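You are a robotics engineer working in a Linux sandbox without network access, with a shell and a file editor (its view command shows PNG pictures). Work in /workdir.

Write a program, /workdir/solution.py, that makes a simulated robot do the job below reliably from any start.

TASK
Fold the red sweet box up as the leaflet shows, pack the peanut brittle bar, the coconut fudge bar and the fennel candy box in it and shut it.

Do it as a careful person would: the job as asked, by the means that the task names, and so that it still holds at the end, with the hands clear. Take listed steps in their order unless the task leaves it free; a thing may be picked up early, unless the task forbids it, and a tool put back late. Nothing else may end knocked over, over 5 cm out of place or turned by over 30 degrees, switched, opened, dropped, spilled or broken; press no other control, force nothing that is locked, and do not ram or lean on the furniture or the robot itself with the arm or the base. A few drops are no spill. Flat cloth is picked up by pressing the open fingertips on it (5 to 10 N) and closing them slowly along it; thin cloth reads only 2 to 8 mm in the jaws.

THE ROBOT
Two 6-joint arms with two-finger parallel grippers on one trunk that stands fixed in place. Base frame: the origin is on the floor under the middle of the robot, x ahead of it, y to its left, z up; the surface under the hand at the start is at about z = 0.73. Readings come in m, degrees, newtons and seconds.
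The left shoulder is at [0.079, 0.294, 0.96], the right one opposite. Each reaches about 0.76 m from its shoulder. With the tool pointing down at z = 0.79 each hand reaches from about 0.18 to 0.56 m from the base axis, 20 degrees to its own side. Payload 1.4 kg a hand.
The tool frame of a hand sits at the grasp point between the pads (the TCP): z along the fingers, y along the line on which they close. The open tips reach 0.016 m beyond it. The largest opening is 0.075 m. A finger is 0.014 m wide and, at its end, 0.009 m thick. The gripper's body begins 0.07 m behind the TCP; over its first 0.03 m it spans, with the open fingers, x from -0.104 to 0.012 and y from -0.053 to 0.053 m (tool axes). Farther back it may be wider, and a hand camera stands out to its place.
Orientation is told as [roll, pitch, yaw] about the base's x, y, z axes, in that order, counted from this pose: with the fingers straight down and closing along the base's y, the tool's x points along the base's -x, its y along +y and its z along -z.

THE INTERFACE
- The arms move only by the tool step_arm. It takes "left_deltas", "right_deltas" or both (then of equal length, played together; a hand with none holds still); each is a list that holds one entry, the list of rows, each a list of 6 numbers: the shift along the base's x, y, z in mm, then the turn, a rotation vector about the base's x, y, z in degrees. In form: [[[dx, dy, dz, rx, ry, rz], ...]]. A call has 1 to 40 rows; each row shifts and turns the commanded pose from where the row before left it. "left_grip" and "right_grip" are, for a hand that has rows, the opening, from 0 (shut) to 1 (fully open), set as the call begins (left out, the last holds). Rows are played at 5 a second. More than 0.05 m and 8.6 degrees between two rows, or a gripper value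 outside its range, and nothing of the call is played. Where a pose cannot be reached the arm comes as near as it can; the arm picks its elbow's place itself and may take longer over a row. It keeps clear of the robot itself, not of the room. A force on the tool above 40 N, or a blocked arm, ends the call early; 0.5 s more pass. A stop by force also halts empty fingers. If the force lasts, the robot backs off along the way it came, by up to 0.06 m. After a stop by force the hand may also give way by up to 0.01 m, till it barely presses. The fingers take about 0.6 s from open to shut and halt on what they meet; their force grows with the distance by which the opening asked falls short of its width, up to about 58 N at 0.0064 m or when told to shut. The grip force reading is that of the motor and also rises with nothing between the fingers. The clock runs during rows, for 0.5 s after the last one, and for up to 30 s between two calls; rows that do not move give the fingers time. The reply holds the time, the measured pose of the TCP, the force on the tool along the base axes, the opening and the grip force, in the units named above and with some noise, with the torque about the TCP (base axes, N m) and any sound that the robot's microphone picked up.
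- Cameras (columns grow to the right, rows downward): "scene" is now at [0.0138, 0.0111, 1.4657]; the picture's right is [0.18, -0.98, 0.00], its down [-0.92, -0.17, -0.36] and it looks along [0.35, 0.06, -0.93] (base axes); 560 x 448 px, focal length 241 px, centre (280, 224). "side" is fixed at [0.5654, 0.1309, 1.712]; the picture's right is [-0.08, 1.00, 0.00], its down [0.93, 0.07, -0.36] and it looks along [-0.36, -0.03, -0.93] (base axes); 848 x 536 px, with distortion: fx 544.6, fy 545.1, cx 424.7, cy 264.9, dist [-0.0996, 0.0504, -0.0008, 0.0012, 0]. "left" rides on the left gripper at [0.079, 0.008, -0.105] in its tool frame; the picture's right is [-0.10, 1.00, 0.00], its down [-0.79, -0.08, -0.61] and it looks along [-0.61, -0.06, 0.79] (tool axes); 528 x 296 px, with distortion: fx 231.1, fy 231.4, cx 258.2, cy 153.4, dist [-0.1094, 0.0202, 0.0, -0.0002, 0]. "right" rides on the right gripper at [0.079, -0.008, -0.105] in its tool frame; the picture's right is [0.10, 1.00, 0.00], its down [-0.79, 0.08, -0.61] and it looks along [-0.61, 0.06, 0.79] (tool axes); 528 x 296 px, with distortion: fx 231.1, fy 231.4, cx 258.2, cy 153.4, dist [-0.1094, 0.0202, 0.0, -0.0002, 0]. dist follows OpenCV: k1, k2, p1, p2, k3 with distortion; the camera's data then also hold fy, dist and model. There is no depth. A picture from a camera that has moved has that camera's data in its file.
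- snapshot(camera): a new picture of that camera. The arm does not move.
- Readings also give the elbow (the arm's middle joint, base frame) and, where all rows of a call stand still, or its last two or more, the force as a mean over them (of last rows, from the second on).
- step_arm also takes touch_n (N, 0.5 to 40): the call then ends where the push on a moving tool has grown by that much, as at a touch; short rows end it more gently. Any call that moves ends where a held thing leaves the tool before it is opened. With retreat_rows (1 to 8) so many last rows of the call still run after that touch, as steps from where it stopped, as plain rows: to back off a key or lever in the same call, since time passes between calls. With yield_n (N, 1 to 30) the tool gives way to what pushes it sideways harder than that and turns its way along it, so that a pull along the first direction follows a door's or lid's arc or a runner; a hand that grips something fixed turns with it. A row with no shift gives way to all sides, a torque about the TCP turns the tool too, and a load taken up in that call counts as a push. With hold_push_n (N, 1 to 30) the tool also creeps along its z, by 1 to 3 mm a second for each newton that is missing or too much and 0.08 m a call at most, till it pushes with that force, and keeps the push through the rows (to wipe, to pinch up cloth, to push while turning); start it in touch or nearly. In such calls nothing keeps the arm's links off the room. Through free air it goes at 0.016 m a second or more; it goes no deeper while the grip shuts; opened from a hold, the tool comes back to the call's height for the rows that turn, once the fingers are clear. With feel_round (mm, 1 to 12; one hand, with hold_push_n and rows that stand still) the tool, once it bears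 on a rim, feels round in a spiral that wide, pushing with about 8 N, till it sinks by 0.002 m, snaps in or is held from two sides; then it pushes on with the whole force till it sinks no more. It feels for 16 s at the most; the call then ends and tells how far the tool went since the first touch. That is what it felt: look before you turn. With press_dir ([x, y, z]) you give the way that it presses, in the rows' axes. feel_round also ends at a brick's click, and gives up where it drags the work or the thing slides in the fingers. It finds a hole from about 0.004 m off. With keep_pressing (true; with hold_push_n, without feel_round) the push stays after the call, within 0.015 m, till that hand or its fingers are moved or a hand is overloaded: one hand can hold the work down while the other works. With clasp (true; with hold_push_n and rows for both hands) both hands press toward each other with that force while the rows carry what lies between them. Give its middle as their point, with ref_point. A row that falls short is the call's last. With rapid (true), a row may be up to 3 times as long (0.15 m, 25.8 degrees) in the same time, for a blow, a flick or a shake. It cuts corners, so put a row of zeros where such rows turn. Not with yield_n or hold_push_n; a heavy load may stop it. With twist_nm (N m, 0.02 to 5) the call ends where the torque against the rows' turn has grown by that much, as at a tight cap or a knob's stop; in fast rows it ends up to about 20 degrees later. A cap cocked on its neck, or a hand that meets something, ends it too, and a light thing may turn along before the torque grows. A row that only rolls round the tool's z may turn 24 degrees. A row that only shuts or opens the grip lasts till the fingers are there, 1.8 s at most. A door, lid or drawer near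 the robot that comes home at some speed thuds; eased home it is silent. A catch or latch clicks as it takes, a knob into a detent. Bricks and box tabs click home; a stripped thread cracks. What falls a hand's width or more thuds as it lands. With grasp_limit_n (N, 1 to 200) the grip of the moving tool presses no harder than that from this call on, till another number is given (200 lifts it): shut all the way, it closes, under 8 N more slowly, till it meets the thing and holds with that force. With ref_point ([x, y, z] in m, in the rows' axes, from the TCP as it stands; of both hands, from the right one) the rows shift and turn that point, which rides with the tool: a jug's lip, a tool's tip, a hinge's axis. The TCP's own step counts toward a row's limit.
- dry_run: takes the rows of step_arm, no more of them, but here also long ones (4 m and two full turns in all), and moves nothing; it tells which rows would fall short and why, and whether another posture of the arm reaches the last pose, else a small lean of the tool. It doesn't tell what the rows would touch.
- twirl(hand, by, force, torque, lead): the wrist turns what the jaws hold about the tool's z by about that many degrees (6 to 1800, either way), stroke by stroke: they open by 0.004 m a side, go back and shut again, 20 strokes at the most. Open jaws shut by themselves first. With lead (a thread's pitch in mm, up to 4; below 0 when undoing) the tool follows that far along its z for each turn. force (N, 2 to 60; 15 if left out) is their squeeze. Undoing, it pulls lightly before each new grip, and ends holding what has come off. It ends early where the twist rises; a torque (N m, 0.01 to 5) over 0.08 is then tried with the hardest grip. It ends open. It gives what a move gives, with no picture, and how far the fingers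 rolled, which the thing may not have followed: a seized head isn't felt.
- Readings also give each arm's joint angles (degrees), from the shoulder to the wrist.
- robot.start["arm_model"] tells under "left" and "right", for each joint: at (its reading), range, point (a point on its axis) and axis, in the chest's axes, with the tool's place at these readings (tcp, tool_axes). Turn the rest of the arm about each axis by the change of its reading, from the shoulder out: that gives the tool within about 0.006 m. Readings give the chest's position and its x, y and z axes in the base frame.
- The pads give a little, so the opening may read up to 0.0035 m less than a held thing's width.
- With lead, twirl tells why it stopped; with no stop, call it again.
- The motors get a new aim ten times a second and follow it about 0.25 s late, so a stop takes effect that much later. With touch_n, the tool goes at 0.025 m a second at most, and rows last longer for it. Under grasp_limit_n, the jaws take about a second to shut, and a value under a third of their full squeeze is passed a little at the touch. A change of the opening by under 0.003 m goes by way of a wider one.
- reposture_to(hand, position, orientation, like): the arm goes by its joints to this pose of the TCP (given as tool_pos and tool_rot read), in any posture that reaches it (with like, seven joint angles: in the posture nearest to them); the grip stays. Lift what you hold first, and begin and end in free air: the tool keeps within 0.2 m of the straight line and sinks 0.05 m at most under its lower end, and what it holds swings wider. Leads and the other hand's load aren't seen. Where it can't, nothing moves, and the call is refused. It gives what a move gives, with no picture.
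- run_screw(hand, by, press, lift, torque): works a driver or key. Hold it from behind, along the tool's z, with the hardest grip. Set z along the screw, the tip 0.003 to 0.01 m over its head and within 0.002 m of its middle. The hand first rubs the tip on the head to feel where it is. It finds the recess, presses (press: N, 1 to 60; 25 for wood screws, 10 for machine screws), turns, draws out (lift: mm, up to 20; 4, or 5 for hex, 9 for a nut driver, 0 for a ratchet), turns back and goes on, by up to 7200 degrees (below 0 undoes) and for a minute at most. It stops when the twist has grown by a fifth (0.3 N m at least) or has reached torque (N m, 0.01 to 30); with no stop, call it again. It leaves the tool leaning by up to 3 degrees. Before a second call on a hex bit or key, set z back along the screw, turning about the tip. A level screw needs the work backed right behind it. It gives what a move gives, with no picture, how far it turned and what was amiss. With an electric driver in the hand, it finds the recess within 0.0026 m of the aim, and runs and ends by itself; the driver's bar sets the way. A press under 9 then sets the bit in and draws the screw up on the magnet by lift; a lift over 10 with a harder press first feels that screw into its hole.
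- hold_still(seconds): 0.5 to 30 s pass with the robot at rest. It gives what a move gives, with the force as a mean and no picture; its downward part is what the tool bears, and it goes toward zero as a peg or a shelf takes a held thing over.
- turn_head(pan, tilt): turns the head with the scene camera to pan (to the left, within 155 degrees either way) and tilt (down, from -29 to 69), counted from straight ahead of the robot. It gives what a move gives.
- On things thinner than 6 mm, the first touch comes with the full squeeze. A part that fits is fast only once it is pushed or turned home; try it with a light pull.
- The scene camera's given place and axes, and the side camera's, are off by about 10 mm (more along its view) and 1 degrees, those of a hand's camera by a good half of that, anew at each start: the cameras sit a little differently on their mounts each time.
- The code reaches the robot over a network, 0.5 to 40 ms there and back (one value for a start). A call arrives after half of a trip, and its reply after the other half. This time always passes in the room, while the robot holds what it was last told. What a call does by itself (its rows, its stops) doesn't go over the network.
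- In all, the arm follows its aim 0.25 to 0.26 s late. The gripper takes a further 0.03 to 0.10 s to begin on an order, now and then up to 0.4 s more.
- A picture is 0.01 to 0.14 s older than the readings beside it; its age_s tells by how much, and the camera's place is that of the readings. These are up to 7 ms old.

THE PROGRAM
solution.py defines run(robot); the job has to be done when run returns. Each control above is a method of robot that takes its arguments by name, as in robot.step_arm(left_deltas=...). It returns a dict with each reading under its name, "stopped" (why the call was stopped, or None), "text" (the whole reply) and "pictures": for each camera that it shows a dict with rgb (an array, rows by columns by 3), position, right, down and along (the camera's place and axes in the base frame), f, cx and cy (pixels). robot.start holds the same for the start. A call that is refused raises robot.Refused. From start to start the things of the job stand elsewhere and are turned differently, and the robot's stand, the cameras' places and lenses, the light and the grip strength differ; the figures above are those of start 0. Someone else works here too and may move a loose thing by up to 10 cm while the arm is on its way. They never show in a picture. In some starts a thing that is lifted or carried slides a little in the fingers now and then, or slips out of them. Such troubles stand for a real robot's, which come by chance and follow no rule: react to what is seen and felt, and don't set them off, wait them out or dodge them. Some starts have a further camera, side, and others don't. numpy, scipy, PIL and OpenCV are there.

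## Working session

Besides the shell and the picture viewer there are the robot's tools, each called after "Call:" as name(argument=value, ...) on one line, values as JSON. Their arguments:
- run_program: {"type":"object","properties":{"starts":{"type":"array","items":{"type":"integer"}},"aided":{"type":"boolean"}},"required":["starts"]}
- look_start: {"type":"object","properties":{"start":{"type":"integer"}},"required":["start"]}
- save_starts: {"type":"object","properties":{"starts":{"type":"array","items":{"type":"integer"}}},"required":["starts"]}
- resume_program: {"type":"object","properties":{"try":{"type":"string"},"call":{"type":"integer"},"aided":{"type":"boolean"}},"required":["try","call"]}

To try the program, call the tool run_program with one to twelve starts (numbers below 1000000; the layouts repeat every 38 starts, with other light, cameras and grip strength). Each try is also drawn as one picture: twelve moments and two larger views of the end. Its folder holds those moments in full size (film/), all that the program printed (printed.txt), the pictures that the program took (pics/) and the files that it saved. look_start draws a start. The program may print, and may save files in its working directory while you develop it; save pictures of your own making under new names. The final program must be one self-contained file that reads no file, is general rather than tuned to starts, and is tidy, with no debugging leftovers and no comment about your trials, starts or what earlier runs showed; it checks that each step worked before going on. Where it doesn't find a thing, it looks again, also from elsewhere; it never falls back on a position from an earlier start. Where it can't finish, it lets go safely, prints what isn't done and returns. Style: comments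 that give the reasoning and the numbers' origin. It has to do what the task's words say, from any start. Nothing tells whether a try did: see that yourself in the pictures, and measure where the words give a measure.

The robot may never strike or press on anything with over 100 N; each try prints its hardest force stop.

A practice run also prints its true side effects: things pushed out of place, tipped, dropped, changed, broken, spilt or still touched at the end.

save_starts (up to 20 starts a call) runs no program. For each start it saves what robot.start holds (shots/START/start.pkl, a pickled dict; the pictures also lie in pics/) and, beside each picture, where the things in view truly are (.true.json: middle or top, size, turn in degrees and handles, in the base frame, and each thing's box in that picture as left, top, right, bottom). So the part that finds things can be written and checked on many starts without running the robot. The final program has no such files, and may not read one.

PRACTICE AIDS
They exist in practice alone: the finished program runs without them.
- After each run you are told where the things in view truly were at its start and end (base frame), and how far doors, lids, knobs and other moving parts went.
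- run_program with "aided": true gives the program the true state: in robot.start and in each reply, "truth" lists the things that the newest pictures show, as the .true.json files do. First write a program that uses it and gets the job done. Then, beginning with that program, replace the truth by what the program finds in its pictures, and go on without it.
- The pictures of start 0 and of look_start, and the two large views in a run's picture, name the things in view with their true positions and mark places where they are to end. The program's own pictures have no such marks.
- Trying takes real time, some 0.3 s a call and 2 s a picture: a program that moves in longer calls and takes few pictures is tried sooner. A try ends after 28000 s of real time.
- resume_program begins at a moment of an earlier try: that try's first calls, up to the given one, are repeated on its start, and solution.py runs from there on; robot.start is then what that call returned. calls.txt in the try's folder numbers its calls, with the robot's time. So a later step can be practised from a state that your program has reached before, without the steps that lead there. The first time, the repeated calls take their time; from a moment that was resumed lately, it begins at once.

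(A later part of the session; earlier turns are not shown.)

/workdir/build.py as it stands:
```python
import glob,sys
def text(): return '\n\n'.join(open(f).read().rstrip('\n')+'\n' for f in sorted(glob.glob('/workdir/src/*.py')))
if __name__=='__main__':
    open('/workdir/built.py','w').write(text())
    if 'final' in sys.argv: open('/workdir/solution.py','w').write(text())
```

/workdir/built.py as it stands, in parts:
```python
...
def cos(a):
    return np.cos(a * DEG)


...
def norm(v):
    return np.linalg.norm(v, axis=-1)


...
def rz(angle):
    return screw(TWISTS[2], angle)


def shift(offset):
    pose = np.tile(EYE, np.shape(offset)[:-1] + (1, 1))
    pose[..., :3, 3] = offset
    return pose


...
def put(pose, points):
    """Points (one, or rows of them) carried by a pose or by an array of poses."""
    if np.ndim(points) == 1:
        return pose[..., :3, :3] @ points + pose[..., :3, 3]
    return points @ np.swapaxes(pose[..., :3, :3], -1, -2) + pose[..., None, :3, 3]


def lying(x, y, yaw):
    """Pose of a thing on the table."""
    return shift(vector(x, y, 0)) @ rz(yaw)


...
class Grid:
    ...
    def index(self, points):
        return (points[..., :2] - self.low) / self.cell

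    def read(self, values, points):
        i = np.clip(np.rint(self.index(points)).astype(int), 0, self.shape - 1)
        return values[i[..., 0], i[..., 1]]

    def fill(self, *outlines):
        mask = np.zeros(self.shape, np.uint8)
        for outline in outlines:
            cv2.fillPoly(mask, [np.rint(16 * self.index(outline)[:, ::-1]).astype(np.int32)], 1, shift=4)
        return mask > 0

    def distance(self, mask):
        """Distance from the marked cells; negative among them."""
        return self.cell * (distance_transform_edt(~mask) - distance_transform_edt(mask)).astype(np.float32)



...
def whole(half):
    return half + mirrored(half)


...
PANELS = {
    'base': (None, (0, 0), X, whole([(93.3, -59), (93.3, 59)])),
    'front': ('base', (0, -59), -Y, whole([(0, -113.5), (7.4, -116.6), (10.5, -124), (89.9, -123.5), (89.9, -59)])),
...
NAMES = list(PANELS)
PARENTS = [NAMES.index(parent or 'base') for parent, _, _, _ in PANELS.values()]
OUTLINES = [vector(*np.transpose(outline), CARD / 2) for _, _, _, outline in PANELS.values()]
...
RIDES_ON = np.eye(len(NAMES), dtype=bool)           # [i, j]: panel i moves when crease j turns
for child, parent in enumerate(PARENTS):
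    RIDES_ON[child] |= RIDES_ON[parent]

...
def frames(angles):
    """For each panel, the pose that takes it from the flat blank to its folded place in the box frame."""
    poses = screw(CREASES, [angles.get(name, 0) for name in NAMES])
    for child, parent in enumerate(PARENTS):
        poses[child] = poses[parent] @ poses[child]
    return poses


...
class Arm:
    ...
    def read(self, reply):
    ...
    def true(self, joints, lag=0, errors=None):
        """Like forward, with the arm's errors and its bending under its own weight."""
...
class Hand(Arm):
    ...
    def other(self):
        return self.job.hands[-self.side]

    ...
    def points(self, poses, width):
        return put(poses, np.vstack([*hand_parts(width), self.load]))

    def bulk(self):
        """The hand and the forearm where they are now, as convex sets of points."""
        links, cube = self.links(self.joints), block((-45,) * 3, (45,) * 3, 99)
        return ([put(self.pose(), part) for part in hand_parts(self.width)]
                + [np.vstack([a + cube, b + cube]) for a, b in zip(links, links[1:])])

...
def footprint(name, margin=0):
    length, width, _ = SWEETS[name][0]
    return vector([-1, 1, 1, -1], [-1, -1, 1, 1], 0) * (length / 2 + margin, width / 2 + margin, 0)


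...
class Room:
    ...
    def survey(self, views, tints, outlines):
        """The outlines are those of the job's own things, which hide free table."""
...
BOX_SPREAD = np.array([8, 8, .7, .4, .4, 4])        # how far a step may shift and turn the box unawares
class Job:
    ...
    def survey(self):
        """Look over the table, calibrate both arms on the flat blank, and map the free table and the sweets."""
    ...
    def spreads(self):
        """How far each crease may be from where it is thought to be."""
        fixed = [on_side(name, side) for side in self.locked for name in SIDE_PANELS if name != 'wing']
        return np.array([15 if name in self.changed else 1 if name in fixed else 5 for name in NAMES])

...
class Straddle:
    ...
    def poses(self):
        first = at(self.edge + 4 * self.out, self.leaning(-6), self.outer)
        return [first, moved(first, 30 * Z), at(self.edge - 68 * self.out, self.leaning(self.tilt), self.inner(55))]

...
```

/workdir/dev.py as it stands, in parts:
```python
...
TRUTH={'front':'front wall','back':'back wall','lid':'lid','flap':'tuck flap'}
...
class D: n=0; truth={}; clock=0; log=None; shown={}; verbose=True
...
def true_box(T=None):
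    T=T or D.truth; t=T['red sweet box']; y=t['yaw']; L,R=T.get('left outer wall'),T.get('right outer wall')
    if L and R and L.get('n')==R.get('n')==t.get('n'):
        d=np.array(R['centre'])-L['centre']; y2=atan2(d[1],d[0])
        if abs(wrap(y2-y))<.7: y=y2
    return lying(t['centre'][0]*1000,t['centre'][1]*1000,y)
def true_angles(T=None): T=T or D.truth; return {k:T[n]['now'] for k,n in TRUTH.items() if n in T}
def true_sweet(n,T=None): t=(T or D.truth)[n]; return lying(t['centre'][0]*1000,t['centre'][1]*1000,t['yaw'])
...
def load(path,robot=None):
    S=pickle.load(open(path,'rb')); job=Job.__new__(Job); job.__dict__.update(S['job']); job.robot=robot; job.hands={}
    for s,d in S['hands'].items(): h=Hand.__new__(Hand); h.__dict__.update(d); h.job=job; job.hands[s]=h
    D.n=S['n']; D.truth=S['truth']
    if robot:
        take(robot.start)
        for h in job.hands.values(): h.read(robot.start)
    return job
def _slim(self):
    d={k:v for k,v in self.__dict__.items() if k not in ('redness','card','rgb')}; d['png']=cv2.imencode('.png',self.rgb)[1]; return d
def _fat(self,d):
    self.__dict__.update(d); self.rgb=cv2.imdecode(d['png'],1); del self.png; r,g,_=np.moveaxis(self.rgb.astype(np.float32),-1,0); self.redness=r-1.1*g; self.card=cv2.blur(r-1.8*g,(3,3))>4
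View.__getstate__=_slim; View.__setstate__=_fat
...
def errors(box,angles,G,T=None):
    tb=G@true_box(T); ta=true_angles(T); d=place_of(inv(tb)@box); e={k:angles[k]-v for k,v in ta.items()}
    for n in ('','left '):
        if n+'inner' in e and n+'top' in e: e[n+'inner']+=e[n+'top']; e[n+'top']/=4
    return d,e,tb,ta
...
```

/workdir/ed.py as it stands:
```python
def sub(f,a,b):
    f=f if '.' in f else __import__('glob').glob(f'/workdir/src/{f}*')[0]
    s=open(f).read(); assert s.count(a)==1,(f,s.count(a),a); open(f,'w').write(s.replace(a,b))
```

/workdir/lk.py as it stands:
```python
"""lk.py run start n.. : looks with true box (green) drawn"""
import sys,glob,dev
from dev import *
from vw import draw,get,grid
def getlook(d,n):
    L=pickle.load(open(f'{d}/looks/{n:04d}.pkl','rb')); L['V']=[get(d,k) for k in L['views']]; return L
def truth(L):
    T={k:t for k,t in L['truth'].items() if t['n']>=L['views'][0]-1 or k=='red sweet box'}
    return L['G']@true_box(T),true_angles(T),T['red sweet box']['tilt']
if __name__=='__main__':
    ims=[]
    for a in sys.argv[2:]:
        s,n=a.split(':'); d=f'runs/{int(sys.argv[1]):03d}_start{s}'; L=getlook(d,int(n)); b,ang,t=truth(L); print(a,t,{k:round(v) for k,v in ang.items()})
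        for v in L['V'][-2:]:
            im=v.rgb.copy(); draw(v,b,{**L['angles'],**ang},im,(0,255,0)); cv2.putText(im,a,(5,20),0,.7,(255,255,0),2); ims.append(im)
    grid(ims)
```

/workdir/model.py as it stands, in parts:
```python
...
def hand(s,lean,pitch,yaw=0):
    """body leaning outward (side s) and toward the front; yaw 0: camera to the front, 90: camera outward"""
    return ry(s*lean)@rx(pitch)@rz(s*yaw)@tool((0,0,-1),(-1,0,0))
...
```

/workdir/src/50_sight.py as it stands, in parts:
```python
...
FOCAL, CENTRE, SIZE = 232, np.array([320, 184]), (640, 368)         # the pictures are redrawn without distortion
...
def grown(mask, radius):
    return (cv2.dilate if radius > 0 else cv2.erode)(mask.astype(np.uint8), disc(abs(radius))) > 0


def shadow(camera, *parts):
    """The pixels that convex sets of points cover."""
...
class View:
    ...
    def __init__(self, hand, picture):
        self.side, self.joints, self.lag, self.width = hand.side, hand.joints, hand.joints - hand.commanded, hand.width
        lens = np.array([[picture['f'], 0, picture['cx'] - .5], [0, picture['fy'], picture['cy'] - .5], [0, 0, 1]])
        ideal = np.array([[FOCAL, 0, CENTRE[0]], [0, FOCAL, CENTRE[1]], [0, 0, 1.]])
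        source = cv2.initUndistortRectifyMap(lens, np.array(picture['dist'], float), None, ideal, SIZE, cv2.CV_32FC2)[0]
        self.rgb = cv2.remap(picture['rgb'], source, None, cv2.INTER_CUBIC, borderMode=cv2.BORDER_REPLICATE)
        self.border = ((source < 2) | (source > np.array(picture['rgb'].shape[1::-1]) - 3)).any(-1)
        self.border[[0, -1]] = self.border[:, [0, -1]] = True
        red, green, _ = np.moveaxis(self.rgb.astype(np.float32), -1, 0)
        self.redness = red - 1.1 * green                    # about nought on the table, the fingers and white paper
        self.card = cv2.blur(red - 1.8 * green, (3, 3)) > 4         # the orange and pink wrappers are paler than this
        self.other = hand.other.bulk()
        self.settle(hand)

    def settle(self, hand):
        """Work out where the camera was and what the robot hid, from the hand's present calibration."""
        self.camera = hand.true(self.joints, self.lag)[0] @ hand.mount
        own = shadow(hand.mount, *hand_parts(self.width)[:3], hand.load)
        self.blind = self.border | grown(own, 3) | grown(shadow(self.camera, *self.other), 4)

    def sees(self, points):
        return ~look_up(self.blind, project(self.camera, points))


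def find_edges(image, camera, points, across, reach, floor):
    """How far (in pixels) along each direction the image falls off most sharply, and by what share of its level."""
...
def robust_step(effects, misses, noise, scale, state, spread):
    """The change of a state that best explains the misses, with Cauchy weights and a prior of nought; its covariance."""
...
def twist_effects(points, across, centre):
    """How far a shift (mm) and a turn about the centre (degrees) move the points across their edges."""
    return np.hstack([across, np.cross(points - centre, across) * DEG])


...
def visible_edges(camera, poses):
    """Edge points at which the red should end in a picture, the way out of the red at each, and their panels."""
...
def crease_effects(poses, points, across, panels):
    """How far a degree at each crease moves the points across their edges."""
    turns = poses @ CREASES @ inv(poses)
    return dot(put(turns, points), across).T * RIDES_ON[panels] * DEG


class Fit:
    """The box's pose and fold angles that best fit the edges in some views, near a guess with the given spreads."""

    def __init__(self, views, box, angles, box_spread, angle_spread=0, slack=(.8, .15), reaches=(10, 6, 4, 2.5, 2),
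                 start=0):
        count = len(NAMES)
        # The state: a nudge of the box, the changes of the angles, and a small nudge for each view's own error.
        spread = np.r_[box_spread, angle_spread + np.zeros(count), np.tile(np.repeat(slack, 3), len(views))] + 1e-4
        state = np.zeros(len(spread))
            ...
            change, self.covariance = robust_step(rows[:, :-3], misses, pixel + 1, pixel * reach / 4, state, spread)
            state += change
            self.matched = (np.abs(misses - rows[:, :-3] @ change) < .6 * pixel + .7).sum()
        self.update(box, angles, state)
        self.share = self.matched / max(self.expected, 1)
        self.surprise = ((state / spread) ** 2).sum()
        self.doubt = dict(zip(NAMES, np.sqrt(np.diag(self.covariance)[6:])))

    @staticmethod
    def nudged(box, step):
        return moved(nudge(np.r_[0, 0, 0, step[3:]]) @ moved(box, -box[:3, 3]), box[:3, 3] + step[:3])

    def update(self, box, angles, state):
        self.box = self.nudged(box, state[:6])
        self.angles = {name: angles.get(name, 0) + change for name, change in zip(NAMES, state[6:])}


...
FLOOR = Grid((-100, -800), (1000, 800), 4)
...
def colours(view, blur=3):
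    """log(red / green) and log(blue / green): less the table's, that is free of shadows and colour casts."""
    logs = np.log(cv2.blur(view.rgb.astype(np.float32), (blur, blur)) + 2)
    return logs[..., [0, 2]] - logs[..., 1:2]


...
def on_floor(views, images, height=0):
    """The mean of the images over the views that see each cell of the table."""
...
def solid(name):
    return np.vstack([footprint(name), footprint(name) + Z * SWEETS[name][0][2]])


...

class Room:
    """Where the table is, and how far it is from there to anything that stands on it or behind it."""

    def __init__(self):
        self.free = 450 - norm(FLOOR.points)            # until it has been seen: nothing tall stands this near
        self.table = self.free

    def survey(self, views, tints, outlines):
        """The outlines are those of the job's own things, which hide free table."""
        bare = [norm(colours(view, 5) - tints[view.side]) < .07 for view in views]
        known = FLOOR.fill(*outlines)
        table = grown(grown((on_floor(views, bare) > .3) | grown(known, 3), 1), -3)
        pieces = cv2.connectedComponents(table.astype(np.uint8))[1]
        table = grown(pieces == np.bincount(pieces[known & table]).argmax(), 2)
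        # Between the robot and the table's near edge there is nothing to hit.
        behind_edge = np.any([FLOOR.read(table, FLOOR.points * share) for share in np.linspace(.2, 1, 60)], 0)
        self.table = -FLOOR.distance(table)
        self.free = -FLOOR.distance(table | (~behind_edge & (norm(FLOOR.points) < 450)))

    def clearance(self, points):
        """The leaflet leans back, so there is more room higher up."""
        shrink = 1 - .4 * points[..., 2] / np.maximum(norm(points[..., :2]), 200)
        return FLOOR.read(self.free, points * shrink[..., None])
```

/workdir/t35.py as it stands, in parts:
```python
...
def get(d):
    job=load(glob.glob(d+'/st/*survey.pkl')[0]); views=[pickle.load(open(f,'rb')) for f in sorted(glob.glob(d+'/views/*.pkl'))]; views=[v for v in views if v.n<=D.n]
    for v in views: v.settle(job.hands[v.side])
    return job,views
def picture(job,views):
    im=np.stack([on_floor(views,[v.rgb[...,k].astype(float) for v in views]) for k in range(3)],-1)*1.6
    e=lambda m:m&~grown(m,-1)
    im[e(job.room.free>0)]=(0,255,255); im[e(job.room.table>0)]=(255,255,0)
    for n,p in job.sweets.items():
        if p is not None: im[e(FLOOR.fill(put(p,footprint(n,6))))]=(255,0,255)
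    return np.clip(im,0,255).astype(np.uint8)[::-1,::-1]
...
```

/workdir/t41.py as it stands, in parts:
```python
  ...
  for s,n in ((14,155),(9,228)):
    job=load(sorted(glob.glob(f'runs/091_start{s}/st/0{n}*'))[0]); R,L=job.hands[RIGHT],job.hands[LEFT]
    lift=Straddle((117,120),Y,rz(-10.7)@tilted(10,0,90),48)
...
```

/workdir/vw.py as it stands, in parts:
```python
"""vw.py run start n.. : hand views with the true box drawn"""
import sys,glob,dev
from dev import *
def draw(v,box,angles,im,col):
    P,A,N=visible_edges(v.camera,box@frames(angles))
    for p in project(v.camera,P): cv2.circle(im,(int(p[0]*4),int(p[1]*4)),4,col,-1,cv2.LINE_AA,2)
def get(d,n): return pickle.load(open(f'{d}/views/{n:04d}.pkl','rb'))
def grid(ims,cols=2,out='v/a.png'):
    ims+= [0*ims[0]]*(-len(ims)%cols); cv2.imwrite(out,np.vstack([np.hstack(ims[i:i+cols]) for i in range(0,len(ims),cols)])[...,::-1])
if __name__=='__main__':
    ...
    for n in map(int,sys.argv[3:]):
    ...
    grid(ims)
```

```bash
cd /workdir; ls -d runs/*/st/*survey.pkl; cat t35.py; ls runs/091_start9/ runs/091_start9/st | head -40; python3 - <<'E'
import json,glob,numpy as np
for s in range(38):
    T={}
    for f in glob.glob(f'/workdir/shots/{s}/pics/*.true.json'):
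        d=json.load(open(f)); d=d if isinstance(d,list) else d.get('things',d)
        for t in d: T[t['name']]=t
    b=T.get('red sweet box'); o=[(n[:8],[round(100*c) for c in t['centre'][:2]]) for n,t in T.items() if not n.startswith('red sweet box') and 'centre' in t]
    print(s,[round(100*c) for c in b['centre'][:2]],round(b['yaw']+90),' '.join(f'{n[:3]}{p[0]},{p[1]}' for n,p in sorted(o)))
E
```

```text
runs/088_start3/st/0055survey.pkl
runs/089_start16/st/0083survey.pkl
runs/089_start3/st/0056survey.pkl
runs/089_start5/st/0055survey.pkl
runs/091_start14/st/0081survey.pkl
runs/091_start3/st/0082survey.pkl
runs/091_start5/st/0081survey.pkl
runs/091_start6/st/0080survey.pkl
runs/091_start9/st/0080survey.pkl
from dev import *
import built
np.set_printoptions(precision=2)
def get(d):
    job=load(glob.glob(d+'/st/*survey.pkl')[0]); views=[pickle.load(open(f,'rb')) for f in sorted(glob.glob(d+'/views/*.pkl'))]; views=[v for v in views if v.n<=D.n]
    for v in views: v.settle(job.hands[v.side])
    return job,views
def picture(job,views):
    im=np.stack([on_floor(views,[v.rgb[...,k].astype(float) for v in views]) for k in range(3)],-1)*1.6
    e=lambda m:m&~grown(m,-1)
    im[e(job.room.free>0)]=(0,255,255); im[e(job.room.table>0)]=(255,255,0)
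    for n,p in job.sweets.items():
        if p is not None: im[e(FLOOR.fill(put(p,footprint(n,6))))]=(255,0,255)
    return np.clip(im,0,255).astype(np.uint8)[::-1,::-1]
if __name__=='__main__':
    job,views=get(sys.argv[1]); print(job.tints)
    for v in views:
        f=Fit([v],job.box,{},(40,40,25,5,5,8),slack=(0,0)); print(v.n,v.side,v.joints.round(),f.expected,f.matched,difference(f.box,job.box))
    G=job.box@inv(true_box())
    for n in SWEETS:
        (L,W,H),c=SWEETS[n]; T=G@true_sweet(n)
        for v in views:
            P=put(T,vector(*np.mgrid[-.6:.61:.05,-.66:.67:.11],0).reshape(-1,3)*(L,W,0)+Z*H); S=vector(*np.mgrid[-.6:.61:.05,-.66:.67:.11],0).reshape(-1,3)
            if v.sees(P).all():
                C=look_up(colours(v)-job.tints[v.side],project(v.camera,P)); lab=(np.abs(S[:,0]+.145)<.27)&(np.abs(S[:,1])<.35); ins=np.abs(S).max(1)<.5
                print(n[:6],v.n,np.percentile(C[lab],[25,50,75],axis=0).T.ravel(),np.percentile(C[ins&~lab],[25,50,75],axis=0).T.ravel(),round(norm(v.camera[:3,3]-T[:3,3])))
    cv2.imwrite('v/a.png',cv2.resize(picture(job,views),None,fx=3,fy=3)[...,::-1])
runs/091_start9/:
calls.txt
film
film.png
log.txt
looks
pics
printed.txt
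solution.py
st
views

runs/091_start9/st:
0080.pkl
0080survey.pkl
0127.pkl
0151.pkl
0163.pkl
0175.pkl
0192.pkl
0210.pkl
0228.pkl
0245.pkl
0253.pkl
0 [25, -12] -10 coc42,11 fen38,22 lea58,27 pea21,16
1 [46, -7] 14 coc34,39 fen44,28 pea26,20
2 [50, -5] 249 coc27,19 fen44,21 pea35,37
3 [41, -8] -4 coc38,34 fen38,22 pea22,15
4 [40, -14] 1 coc29,13 fen48,23 lea65,24 pea31,37
5 [51, -10] 232 coc34,24 fen32,13 pea49,22
6 [40, -12] -2 coc41,20 fen54,21 pea31,16
7 [34, -14] -1 coc35,24 fen42,15 pea20,19
8 [32, -20] 19 coc26,11 fen39,9 lea63,22 pea26,30
9 [31, -2] -13 coc38,25 fen48,16 pea35,37
10 [43, -16] -54 coc46,15 fen37,6 pea54,28
11 [45, -6] -52 coc39,30 fen35,19 pea55,18
12 [44, 5] -31 coc40,28 fen53,33 pea41,45
13 [44, -16] -14 coc49,17 fen34,15 pea35,42
14 [41, -12] 6 coc45,37 fen48,22 pea36,21
15 [39, -18] -21 coc31,35 fen42,24 pea34,12
16 [46, 16] 44 coc23,50 fen45,40 lea45,63 pea29,38
17 [24, -22] -24 coc26,29 fen37,17 lea59,26 pea26,11
18 [36, -17] -30 coc27,17 fen38,16 lea57,26 pea27,30
19 [32, -9] -13 coc32,37 fen46,13 lea63,26 pea32,27
20 [44, -15] 3 coc24,27 fen28,8 lea64,30 pea38,35
21 [30, -13] -13 coc39,13 fen35,32 pea23,30
22 [44, 16] 30 coc23,48 fen43,43 lea48,64 pea26,28
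23 [42, -4] 230 coc42,21 fen54,13 pea30,23
24 [36, -20] -9 coc41,14 fen30,30 pea25,11
25 [34, -14] -8 coc42,17 fen53,17 lea69,26 pea29,25
26 [45, -17] -27 coc62,5 fen38,8 pea50,25
27 [41, -14] -19 coc38,28 fen52,23 pea47,32
28 [31, -21] 235 coc56,13 fen57,-3 pea48,4
29 [42, -12] -4 coc52,20 fen59,7 pea38,28
30 [32, -12] -15 coc51,27 fen50,12 pea39,22
31 [32, -17] -52 coc44,8 fen64,1 pea55,-15
32 [33, -12] -28 coc46,27 fen44,16 pea33,15
33 [36, -17] 0 coc36,25 fen45,13 pea24,18
34 [36, -25] -40 coc47,1 fen64,4 pea55,15
35 [25, -15] 2 coc39,23 fen35,9 pea27,31
36 [45, -19] -21 coc51,15 fen57,29 pea40,23
37 [40, -8] 6 coc38,19 fen54,14 pea47,30
```

```bash
cd /workdir; cat > t42.py <<'E'
from t35 import *
ims=[]
for d in sys.argv[1:]:
    job,views=get('runs/'+d)
    job.room.survey(views,job.tints,[put(job.box,o) for o in OUTLINES]+[put(p,footprint(n)) for n,p in job.sweets.items() if p is not None])
    im=picture(job,views)[50:,30:-30].copy(); cv2.putText(im,d,(5,15),0,.5,(255,255,255),1); ims.append(cv2.resize(im,None,fx=2,fy=2))
from vw import grid
grid(ims,2)
E
python3 t42.py 091_start14 091_start9 091_start5 091_start6 089_start16 091_start3
```

```text
(no output)
```

View /workdir/v/a.png

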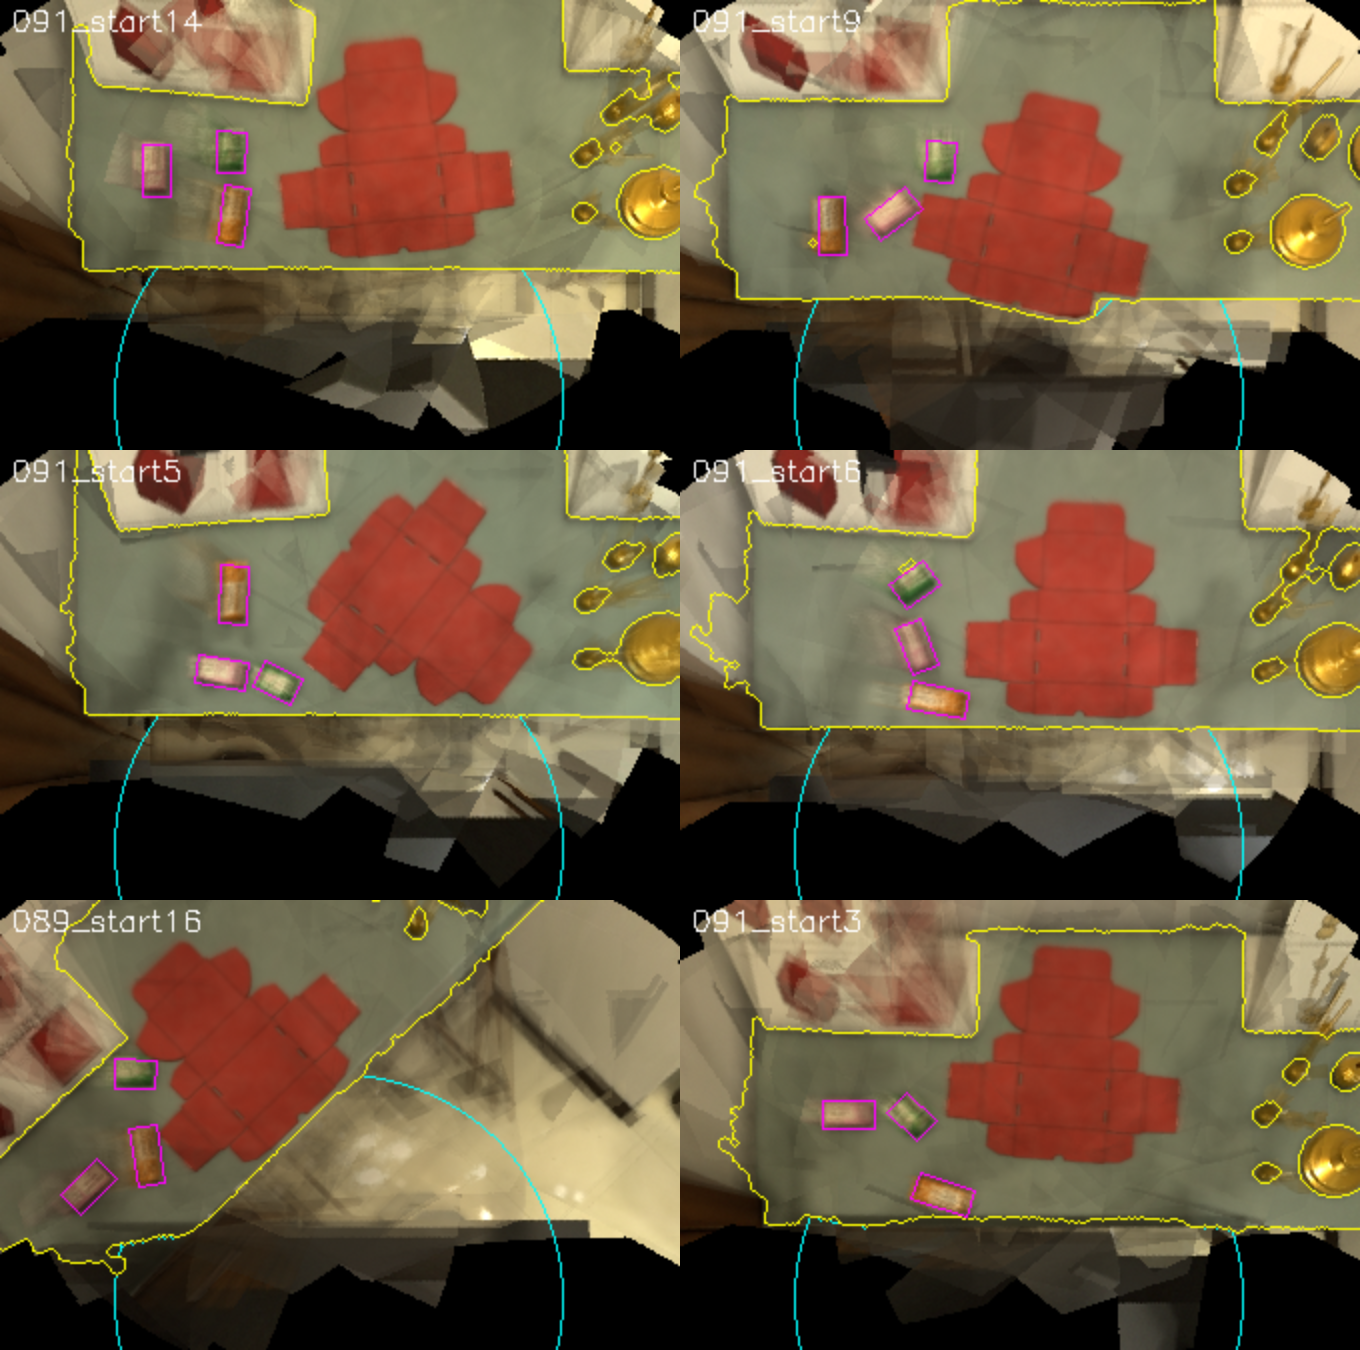

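```bash
cd /workdir; cp -r src src_091
cat > e.py <<'E'
from ed import sub
# the base as a crease
sub('20',"""    'base': (None, (0, 0), X, whole([(93.3, -59), (93.3, 59)])),""","""    'base': (None, (0, 59), -Y, whole([(93.3, -59), (93.3, 59)])),      # the lid's weight can rock the box back""")
sub('20',"""    for child, parent in enumerate(PARENTS):
        poses[child] = poses[parent] @ poses[child]""","""    for child in range(1, len(NAMES)):
        poses[child] = poses[PARENTS[child]] @ poses[child]""")
# room
s=open('src/50_sight.py').read(); s=s[:s.index('class Room:')]+'''class Room:
    """Where the table is, and how far it is from there to anything that stands on it or behind it."""

    def __init__(self):
        self.free = 450 - norm(FLOOR.points)            # until it has been seen: nothing tall stands this near
        self.table = self.posts = self.free

    def survey(self, views, tints, outlines):
        """The outlines are those of the job's own things, which hide free table."""
        bare = [norm(colours(view, 5) - tints[view.side]) < .07 for view in views]
        known = FLOOR.fill(*outlines)
        table = grown(grown((on_floor(views, bare) > .3) | grown(known, 3), 1), -3)
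        pieces = cv2.connectedComponents(table.astype(np.uint8))[1]
        table = grown(pieces == np.bincount(pieces[known & table]).argmax(), 2)
        pieces = cv2.connectedComponents((~table).astype(np.uint8))[1]
        table |= np.bincount(pieces.ravel())[pieces] < 45           # specks under 3 cm across
        # The near edge is the longest straight piece of the rim by the robot. On this side of it there is nothing to hit.
        rim, normals = FLOOR.points[table & ~grown(table, -1) & ~grown(known, 5)], put(rz(np.arange(-70, 71)), X)
        steps = np.arange(100, 420, 2)
        votes = (np.abs((normals @ rim.T)[:, None] - steps[:, None]) < 6).sum(-1)
        turn, step = np.unravel_index(votes.argmax(), votes.shape)
        beyond = FLOOR.points @ normals[turn] - steps[step]
        things = ~table & ((beyond > 20) | (norm(FLOOR.points) > 540))
        self.table = -FLOOR.distance(table & (beyond > 0))
        self.free = FLOOR.distance(things)
        self.posts = FLOOR.distance(things & ~grown(grown(things, -10), 16))

    def clearance(self, points):
        """Wide things are leaflets, which lean back. Slim ones stand upright, and count as 150 mm tall."""
        height = points[..., 2]
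        shrink = 1 - .4 * height / np.maximum(norm(points[..., :2]), 200)
        return np.minimum(FLOOR.read(self.free, points * shrink[..., None]),
                          np.hypot(FLOOR.read(self.posts, points), np.maximum(height - 150, 0)))
'''
open('src/50_sight.py','w').write(s)
sub('t35.py',"im[e(job.room.table>0)]=(255,255,0)","im[e(job.room.table>0)]=(255,255,0); im[job.room.posts<0]=(0,0,255)")
E
python3 e.py; python3 build.py; python3 t42.py 091_start14 091_start9 091_start5 091_start6 089_start16 091_start3
```

```text
(no output)
```

View /workdir/v/a.png

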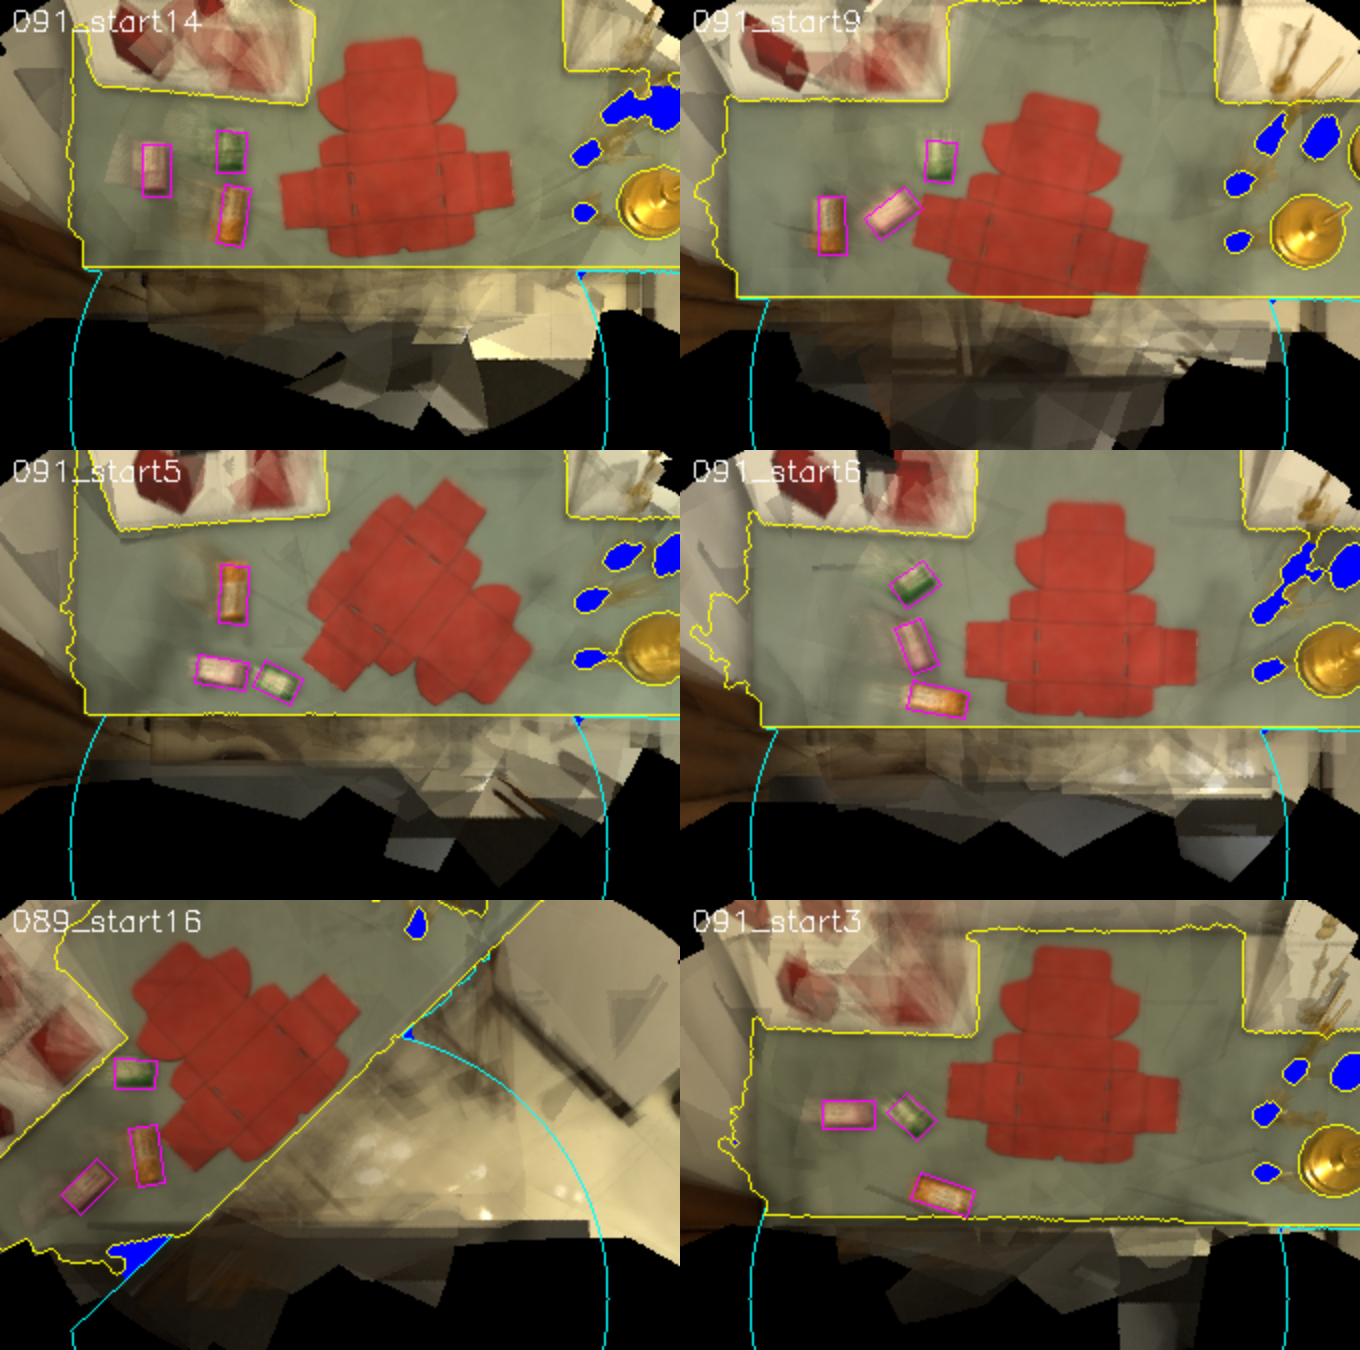

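```bash
cd /workdir; cat > e.py <<'E'
from ed import sub
sub('50',"""        things = ~table & ((beyond > 20) | (norm(FLOOR.points) > 540))
""","""        robot = (np.abs(FLOOR.points) < (200, 460, 1)).all(-1)
        things = ~table & ~robot & ((beyond > 20) | (norm(FLOOR.points) > 590))
""")
s=open('src/50_sight.py').read(); a=s.index('class Fit:'); b=s.index('    @staticmethod\n    def nudged')
s=s[:a]+'''def stray_share(views, poses):
    """By what share of the box's silhouette it disagrees with the red in the views."""
    stray, area = 0, 1
    for view in views:
        model = shadow(view.camera, *map(put, poses, OUTLINES))
        touching = np.bincount(view.patches[model], minlength=view.patches.max() + 1) > 0
        red = (view.patches > 0) & touching[view.patches]
        stray, area = stray + grown((model != red) & ~view.blind, -2).sum(), area + (model & ~view.blind).sum()
    return stray / area


class Fit:
    """The box's pose and fold angles that best fit the edges in some views, near a guess with the given spreads."""

    def __init__(self, views, box, angles, box_spread, angle_spread=0, slack=(.8, .15), reaches=(10, 6, 4, 2.5, 2)):
        count = len(NAMES)
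        # The state: a nudge of the box, the changes of the angles, and a small nudge for each view's own error.
        spread = np.r_[box_spread, angle_spread + np.zeros(count), np.tile(np.repeat(slack, 3), len(views))] + 1e-4
        state = np.zeros(len(spread))
        for reach in reaches:
            self.update(box, angles, state)
            rows = [np.zeros((0, len(state) + 3))]
            for number, view in enumerate(views):
                own = slice(6 + count + 6 * number, 12 + count + 6 * number)
                poses = self.nudged(self.box, state[own]) @ frames(self.angles)
                points, across, panels = visible_edges(view.camera, poses)
                pixel = norm(points - view.camera[:3, 3]) / FOCAL
                seen = view.sees(points + 2 * pixel[:, None] * across) & view.sees(points - 2 * pixel[:, None] * across)
                if seen.any():
                    points, across, panels, pixel = points[seen], across[seen], panels[seen], pixel[seen]
                    offset, fall = find_edges(view.redness, view.camera, points, across, reach, 25)
                    effects = np.zeros((len(points), len(state)))
                    effects[:, :6] = effects[:, own] = twist_effects(points, across, self.box[:3, 3])
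                    effects[:, 6:6 + count] = crease_effects(poses, points, across, panels)
                    good = (fall > .15) & view.sees(points + (offset * pixel)[:, None] * across)
                    rows.append(np.c_[effects, offset * pixel, pixel, good])
            rows = np.vstack(rows)
            effects, misses, pixel, good = rows[:, :-3], rows[:, -3], rows[:, -2], rows[:, -1] > 0
            # Neighbouring points err alike, so each counts as no better than a pixel and a millimetre.
            change, self.covariance = robust_step(effects[good], misses[good], pixel[good] + 1, pixel[good] * reach / 4,
                                                  state, spread)
            state += change
        self.update(box, angles, state)
        matched = good & (np.abs(misses - effects @ change) < .6 * pixel + .7)
        self.matched, self.share = matched.sum(), matched.sum() / max(len(rows), 1)
        self.doubt = np.sqrt(np.diag(self.covariance))[:6 + count]
        telling = (effects[:, 6:6 + count] / pixel[:, None]) ** 2
        self.support = dict(zip(NAMES, (matched @ telling + .01) / (telling.sum(0) + .01)))     # the share for each crease
        self.stray = stray_share(views, self.box @ frames(self.angles))
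        self.score = self.matched - (~matched).sum() / 2 - 2000 * self.stray
        self.sound = self.share > .62 and self.stray < .01 and self.matched > 50 * len(views)

'''+s[b:]
open('src/50_sight.py','w').write(s)
sub('50',"""        red, green, _ = np.moveaxis(self.rgb.astype(np.float32), -1, 0)
        self.redness = red - 1.1 * green                    # about nought on the table, the fingers and white paper
        self.card = cv2.blur(red - 1.8 * green, (3, 3)) > 4         # the orange and pink wrappers are paler than this
        self.other = hand.other.bulk()
        self.settle(hand)
""","""        self.other = hand.other.bulk()
        self.develop()
        self.settle(hand)

    def develop(self):
        red, green, _ = np.moveaxis(self.rgb.astype(np.float32), -1, 0)
        self.redness = red - 1.1 * green                    # about nought on the table, the fingers and white paper
        self.card = cv2.blur(red - 1.8 * green, (3, 3)) > 4         # the orange and pink wrappers are paler than this
        self.patches = cv2.connectedComponents(grown(grown(self.card, 2), -2).astype(np.uint8))[1]
""")
sub('dev.py',"not in ('redness','card','rgb')","not in ('redness','card','rgb','patches')")
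sub('dev.py',"; r,g,_=np.moveaxis(self.rgb.astype(np.float32),-1,0); self.redness=r-1.1*g; self.card=cv2.blur(r-1.8*g,(3,3))>4","; self.develop()")
sub('dev.py',"    return lying(t['centre'][0]*1000,t['centre'][1]*1000,y)\ndef true_angles(T=None): T=T or D.truth; return {k:T[n]['now'] for k,n in TRUTH.items() if n in T}",
"    return lying(t['centre'][0]*1000,t['centre'][1]*1000,y)@shift(-Y*59*(1-cos(t['tilt'])))\ndef true_angles(T=None): T=T or D.truth; return {k:T[n]['now'] for k,n in TRUTH.items() if n in T}|{'base':T['red sweet box']['tilt']}")
E
python3 e.py; python3 build.py; cat > t43.py <<'E'
from lk import *
rows=[]
for f in sorted(glob.glob('runs/091_*/looks/*.pkl')):
    d=f.split('/looks')[0]; n=int(f[-8:-4]); L=getlook(d,n); b,ang,t=truth(L); A={**L['angles'],**ang}
    for v in L['V']: v.blind=v.blind|grown(shadow(v.camera,*[put(p,solid(k)) for k,p in L['packed'].items()]),3)
    fit=Fit(L['V'],b,A,BOX_SPREAD,np.full(len(NAMES),5.)); e=errors(fit.box,fit.angles,L['G'],{k:t for k,t in L['truth'].items() if t['n']>=L['views'][0]-1 or k=='red sweet box'})
    low={k:round(v,1) for k,v in fit.support.items() if v<.5}; bad={k:round(v) for k,v in e[1].items() if abs(v)>3.5}
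    rows.append((fit.share,fit.stray,*np.abs(e[0])))
    if fit.stray>.003 or fit.share<.7 or bad: print(d[14:],n,fit.matched,f'{fit.share:.2f} {fit.stray:.4f}',e[0],bad,low)
np.set_printoptions(precision=4); print(np.percentile(rows,[0,10,50,90,100],axis=0))
E
python3 t43.py
```

```text
14 107 403 0.93 0.0085 [-0.4 -2.1  0.6] {} {}
14 184 348 0.88 0.0106 [-1.2 -1.8  0.4] {} {}
14 202 337 0.93 0.0252 [-0.2 -0.9 -0.1] {} {}
14 221 356 0.93 0.0209 [-1.  -0.   0.3] {} {'outer': np.float64(0.5), 'top': np.float64(0.4), 'inner': np.float64(0.4)}
14 243 338 0.86 0.0357 [-0.6  0.2  0.3] {} {}
14 258 457 0.87 0.0770 [-1.7  1.9  0.1] {} {}
3 96 427 0.94 0.0034 [-0.2  0.3 -0.2] {} {}
3 138 440 0.92 0.0074 [-0.1 -0.4  0.5] {} {}
3 156 435 0.94 0.0218 [-0.4 -0.6  0. ] {} {}
3 203 395 0.90 0.0134 [-1.5 -0.8  0.4] {} {}
3 265 375 0.94 0.0415 [-1.6  0.8  0.6] {} {'outer': np.float64(0.5), 'top': np.float64(0.2), 'inner': np.float64(0.2)}
3 280 355 0.90 0.0318 [-0.8  0.3  0.1] {} {'top': np.float64(0.4), 'inner': np.float64(0.4)}
3 297 370 0.87 0.0107 [-1.2 -0.7  0.5] {} {}
3 332 409 0.87 0.0065 [-0.6  0.6 -0.2] {'back ear': 4} {}
3 349 393 0.91 0.0049 [ 0.5  0.3 -0.3] {} {'front ear': np.float64(0.4)}
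3 357 418 0.85 0.0009 [ 0.8 -0.7  0. ] {'back': -4, 'lid': 5} {'front ear': np.float64(0.3), 'left back ear': np.float64(0.4)}
3 375 402 0.91 0.0088 [-0.2  0.2 -0.4] {} {}
3 431 440 0.85 0.0083 [0.5 0.3 0.1] {'left front ear': -5} {'front ear': np.float64(0.2), 'back ear': np.float64(0.3), 'left front ear': np.float64(0.3)}
3 491 361 0.88 0.0034 [ 0.1  1.4 -0.4] {'left inner': 5} {'left back ear': np.float64(0.4)}
3 506 376 0.88 0.0073 [ 0.3  1.1 -0. ] {} {'front ear': np.float64(0.0)}
3 537 369 0.83 0.0127 [-0.1 -0.9 -0. ] {} {}
3 552 310 0.81 0.0062 [ 1.4 -0.1 -0.2] {} {'front ear': np.float64(0.1)}
3 576 297 0.85 0.0027 [ 0.9  0.9 -0.2] {'left inner': 7} {'front ear': np.float64(0.0), 'back ear': np.float64(0.5), 'left front ear': np.float64(0.1), 'left back ear': np.float64(0.0)}
3 602 387 0.82 0.0070 [0.4 0.2 0. ] {} {'left back ear': np.float64(0.0), 'left outer': np.float64(0.4), 'left top': np.float64(0.1)}
3 648 370 0.82 0.0082 [ 0.1 -0.1  0.3] {} {'left front ear': np.float64(0.2), 'left back ear': np.float64(0.0)}
3 663 294 0.74 0.0241 [0.  0.7 0.2] {} {'outer': np.float64(0.1), 'top': np.float64(0.0), 'inner': np.float64(0.0), 'left back ear': np.float64(0.0)}
3 692 334 0.83 0.0078 [-0.4  1.8  0.1] {} {'front ear': np.float64(0.1), 'back ear': np.float64(0.0), 'left back ear': np.float64(0.0)}
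3 765 370 0.77 0.0155 [ 1.1 -0.6  0.1] {'top': -6} {'front ear': np.float64(0.1), 'back ear': np.float64(0.0), 'left front ear': np.float64(0.0), 'left back ear': np.float64(0.0), 'left outer': np.float64(0.5)}
3 787 410 0.81 0.0006 [0.1 1.5 0. ] {'inner': -4} {'front ear': np.float64(0.1), 'back ear': np.float64(0.0), 'left front ear': np.float64(0.0), 'left back ear': np.float64(0.0)}
3 799 303 0.72 0.0294 [-0.5  1.2  0.3] {'left inner': -5} {'front ear': np.float64(0.1), 'back ear': np.float64(0.1), 'outer': np.float64(0.4), 'left front ear': np.float64(0.0), 'left back ear': np.float64(0.0), 'left outer': np.float64(0.4), 'left top': np.float64(0.2)}
3 841 291 0.86 0.0052 [ 0.8 -1.1  0.3] {} {'front ear': np.float64(0.1), 'back ear': np.float64(0.0), 'left back ear': np.float64(0.0)}
3 867 327 0.80 0.0086 [1.5 0.9 0.4] {'left front ear': 5} {'front ear': np.float64(0.2), 'back ear': np.float64(0.0)}
5 150 424 0.92 0.0079 [ 0.  -1.2  0.2] {} {}
5 168 432 0.93 0.0126 [-0.1  0.4  0.3] {} {}
5 226 422 0.92 0.0122 [0.9 0.1 0.2] {} {}
5 315 334 0.84 0.0485 [-0.4 -0.6  0. ] {} {'lid': np.float64(0.5), 'flap': np.float64(0.3)}
5 333 317 0.87 0.0159 [-1.1 -0.3  0.1] {} {'flap': np.float64(0.3)}
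5 360 394 0.88 0.0412 [-0.3 -0.1  0.2] {} {'flap': np.float64(0.3)}
5 375 351 0.91 0.0247 [ 0.1 -0.2  0.3] {} {}
5 398 415 0.91 0.0074 [1.  0.6 0. ] {} {'left outer': np.float64(0.3), 'left top': np.float64(0.1), 'left inner': np.float64(0.1)}
5 428 456 0.97 0.0034 [-0.3 -0.6  0.1] {} {}
5 446 465 0.87 0.0039 [-0.1 -1.2  0.3] {} {}
5 507 341 0.91 0.0101 [ 0.3 -1.3  0.3] {'front ear': 4} {'back ear': np.float64(0.4), 'left front ear': np.float64(0.4)}
5 515 374 0.87 0.0087 [0.3 0.1 0.3] {} {'front ear': np.float64(0.4)}
5 561 363 0.86 0.0137 [ 1.6 -0.9 -0.4] {} {'front ear': np.float64(0.5), 'back ear': np.float64(0.4)}
5 587 209 0.50 0.0686 [ 7.8 -3.2 -0.7] {'outer': -6, 'inner': -4, 'left inner': -8} {'base': np.float64(0.3), 'back': np.float64(0.4), 'lid': np.float64(0.3), 'flap': np.float64(0.2), 'front ear': np.float64(0.0), 'left front ear': np.float64(0.1), 'left outer': np.float64(0.5), 'left top': np.float64(0.4), 'left inner': np.float64(0.4), 'left wing': np.float64(0.0)}
5 602 366 0.83 0.0034 [ 1.4 -3.  -0.2] {} {'front ear': np.float64(0.0), 'left front ear': np.float64(0.1)}
5 617 344 0.79 0.0085 [1.3 0.7 0.1] {} {'front ear': np.float64(0.1), 'back ear': np.float64(0.5), 'left outer': np.float64(0.5)}
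5 662 353 0.85 0.0042 [ 0.5 -0.4 -0.1] {} {'front ear': np.float64(0.5), 'left front ear': np.float64(0.3)}
5 688 300 0.84 0.0124 [-0.2 -0.1  0. ] {} {'front ear': np.float64(0.0), 'back ear': np.float64(0.5), 'left back ear': np.float64(0.1)}
6 124 396 0.78 0.0344 [ 1.5 -0.4  0.6] {} {'front': np.float64(0.3), 'front ear': np.float64(0.1), 'left front ear': np.float64(0.4)}
6 191 455 0.88 0.0046 [0.2 0.1 0.3] {} {}
6 242 406 0.93 0.0030 [-0.3 -0.4  0. ] {} {}
6 267 468 0.91 0.0181 [ 1.3  0.4 -0.4] {} {}
6 309 223 0.78 0.0069 [ 0.2  0.4 -0.4] {} {}
6 337 390 0.82 0.0121 [1.4 0.1 0.2] {} {}
9 245 470 0.91 0.0031 [-0.3  0.3  0.3] {} {}
[[0.4964 0.0001 0.0087 0.0102 0.0015]
 [0.807  0.0002 0.1341 0.1019 0.022 ]
 [0.8967 0.0028 0.5904 0.5753 0.1947]
 [0.9414 0.0242 1.5229 1.3818 0.4703]
 [0.9661 0.077  7.7883 3.1615 0.7328]]
```

```bash
cd /workdir; cat > t44.py <<'E'
from lk import *
ims=[]
for a in sys.argv[1:]:
    s,n=a.split(':'); L=getlook(f'runs/091_start{s}',int(n)); b,ang,t=truth(L); A={**L['angles'],**ang}; fit=Fit(L['V'],b,A,BOX_SPREAD,np.full(len(NAMES),5.)); poses=fit.box@frames(fit.angles)
    v=max(L['V'],key=lambda v:stray_share([v],poses)); im=np.clip(v.rgb*1.5,0,255).astype(np.uint8)
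    model=shadow(v.camera,*map(put,poses,OUTLINES)); touching=np.bincount(v.patches[model],minlength=v.patches.max()+1)>0; red=(v.patches>0)&touching[v.patches]; m=grown((model!=red)&~v.blind,-2)
    im[m&model]=(0,255,255); im[m&~model]=(255,255,0); im[v.blind&~grown(v.blind,-1)]=(0,0,255); draw(v,fit.box,fit.angles,im,(0,255,0)); cv2.putText(im,a,(5,20),0,.7,(255,255,0),2); ims.append(im)
grid(ims)
E
python3 t44.py 14:258 3:265 5:315 5:587 6:124 3:799 3:156 3:663
```

```text
(no output)
```

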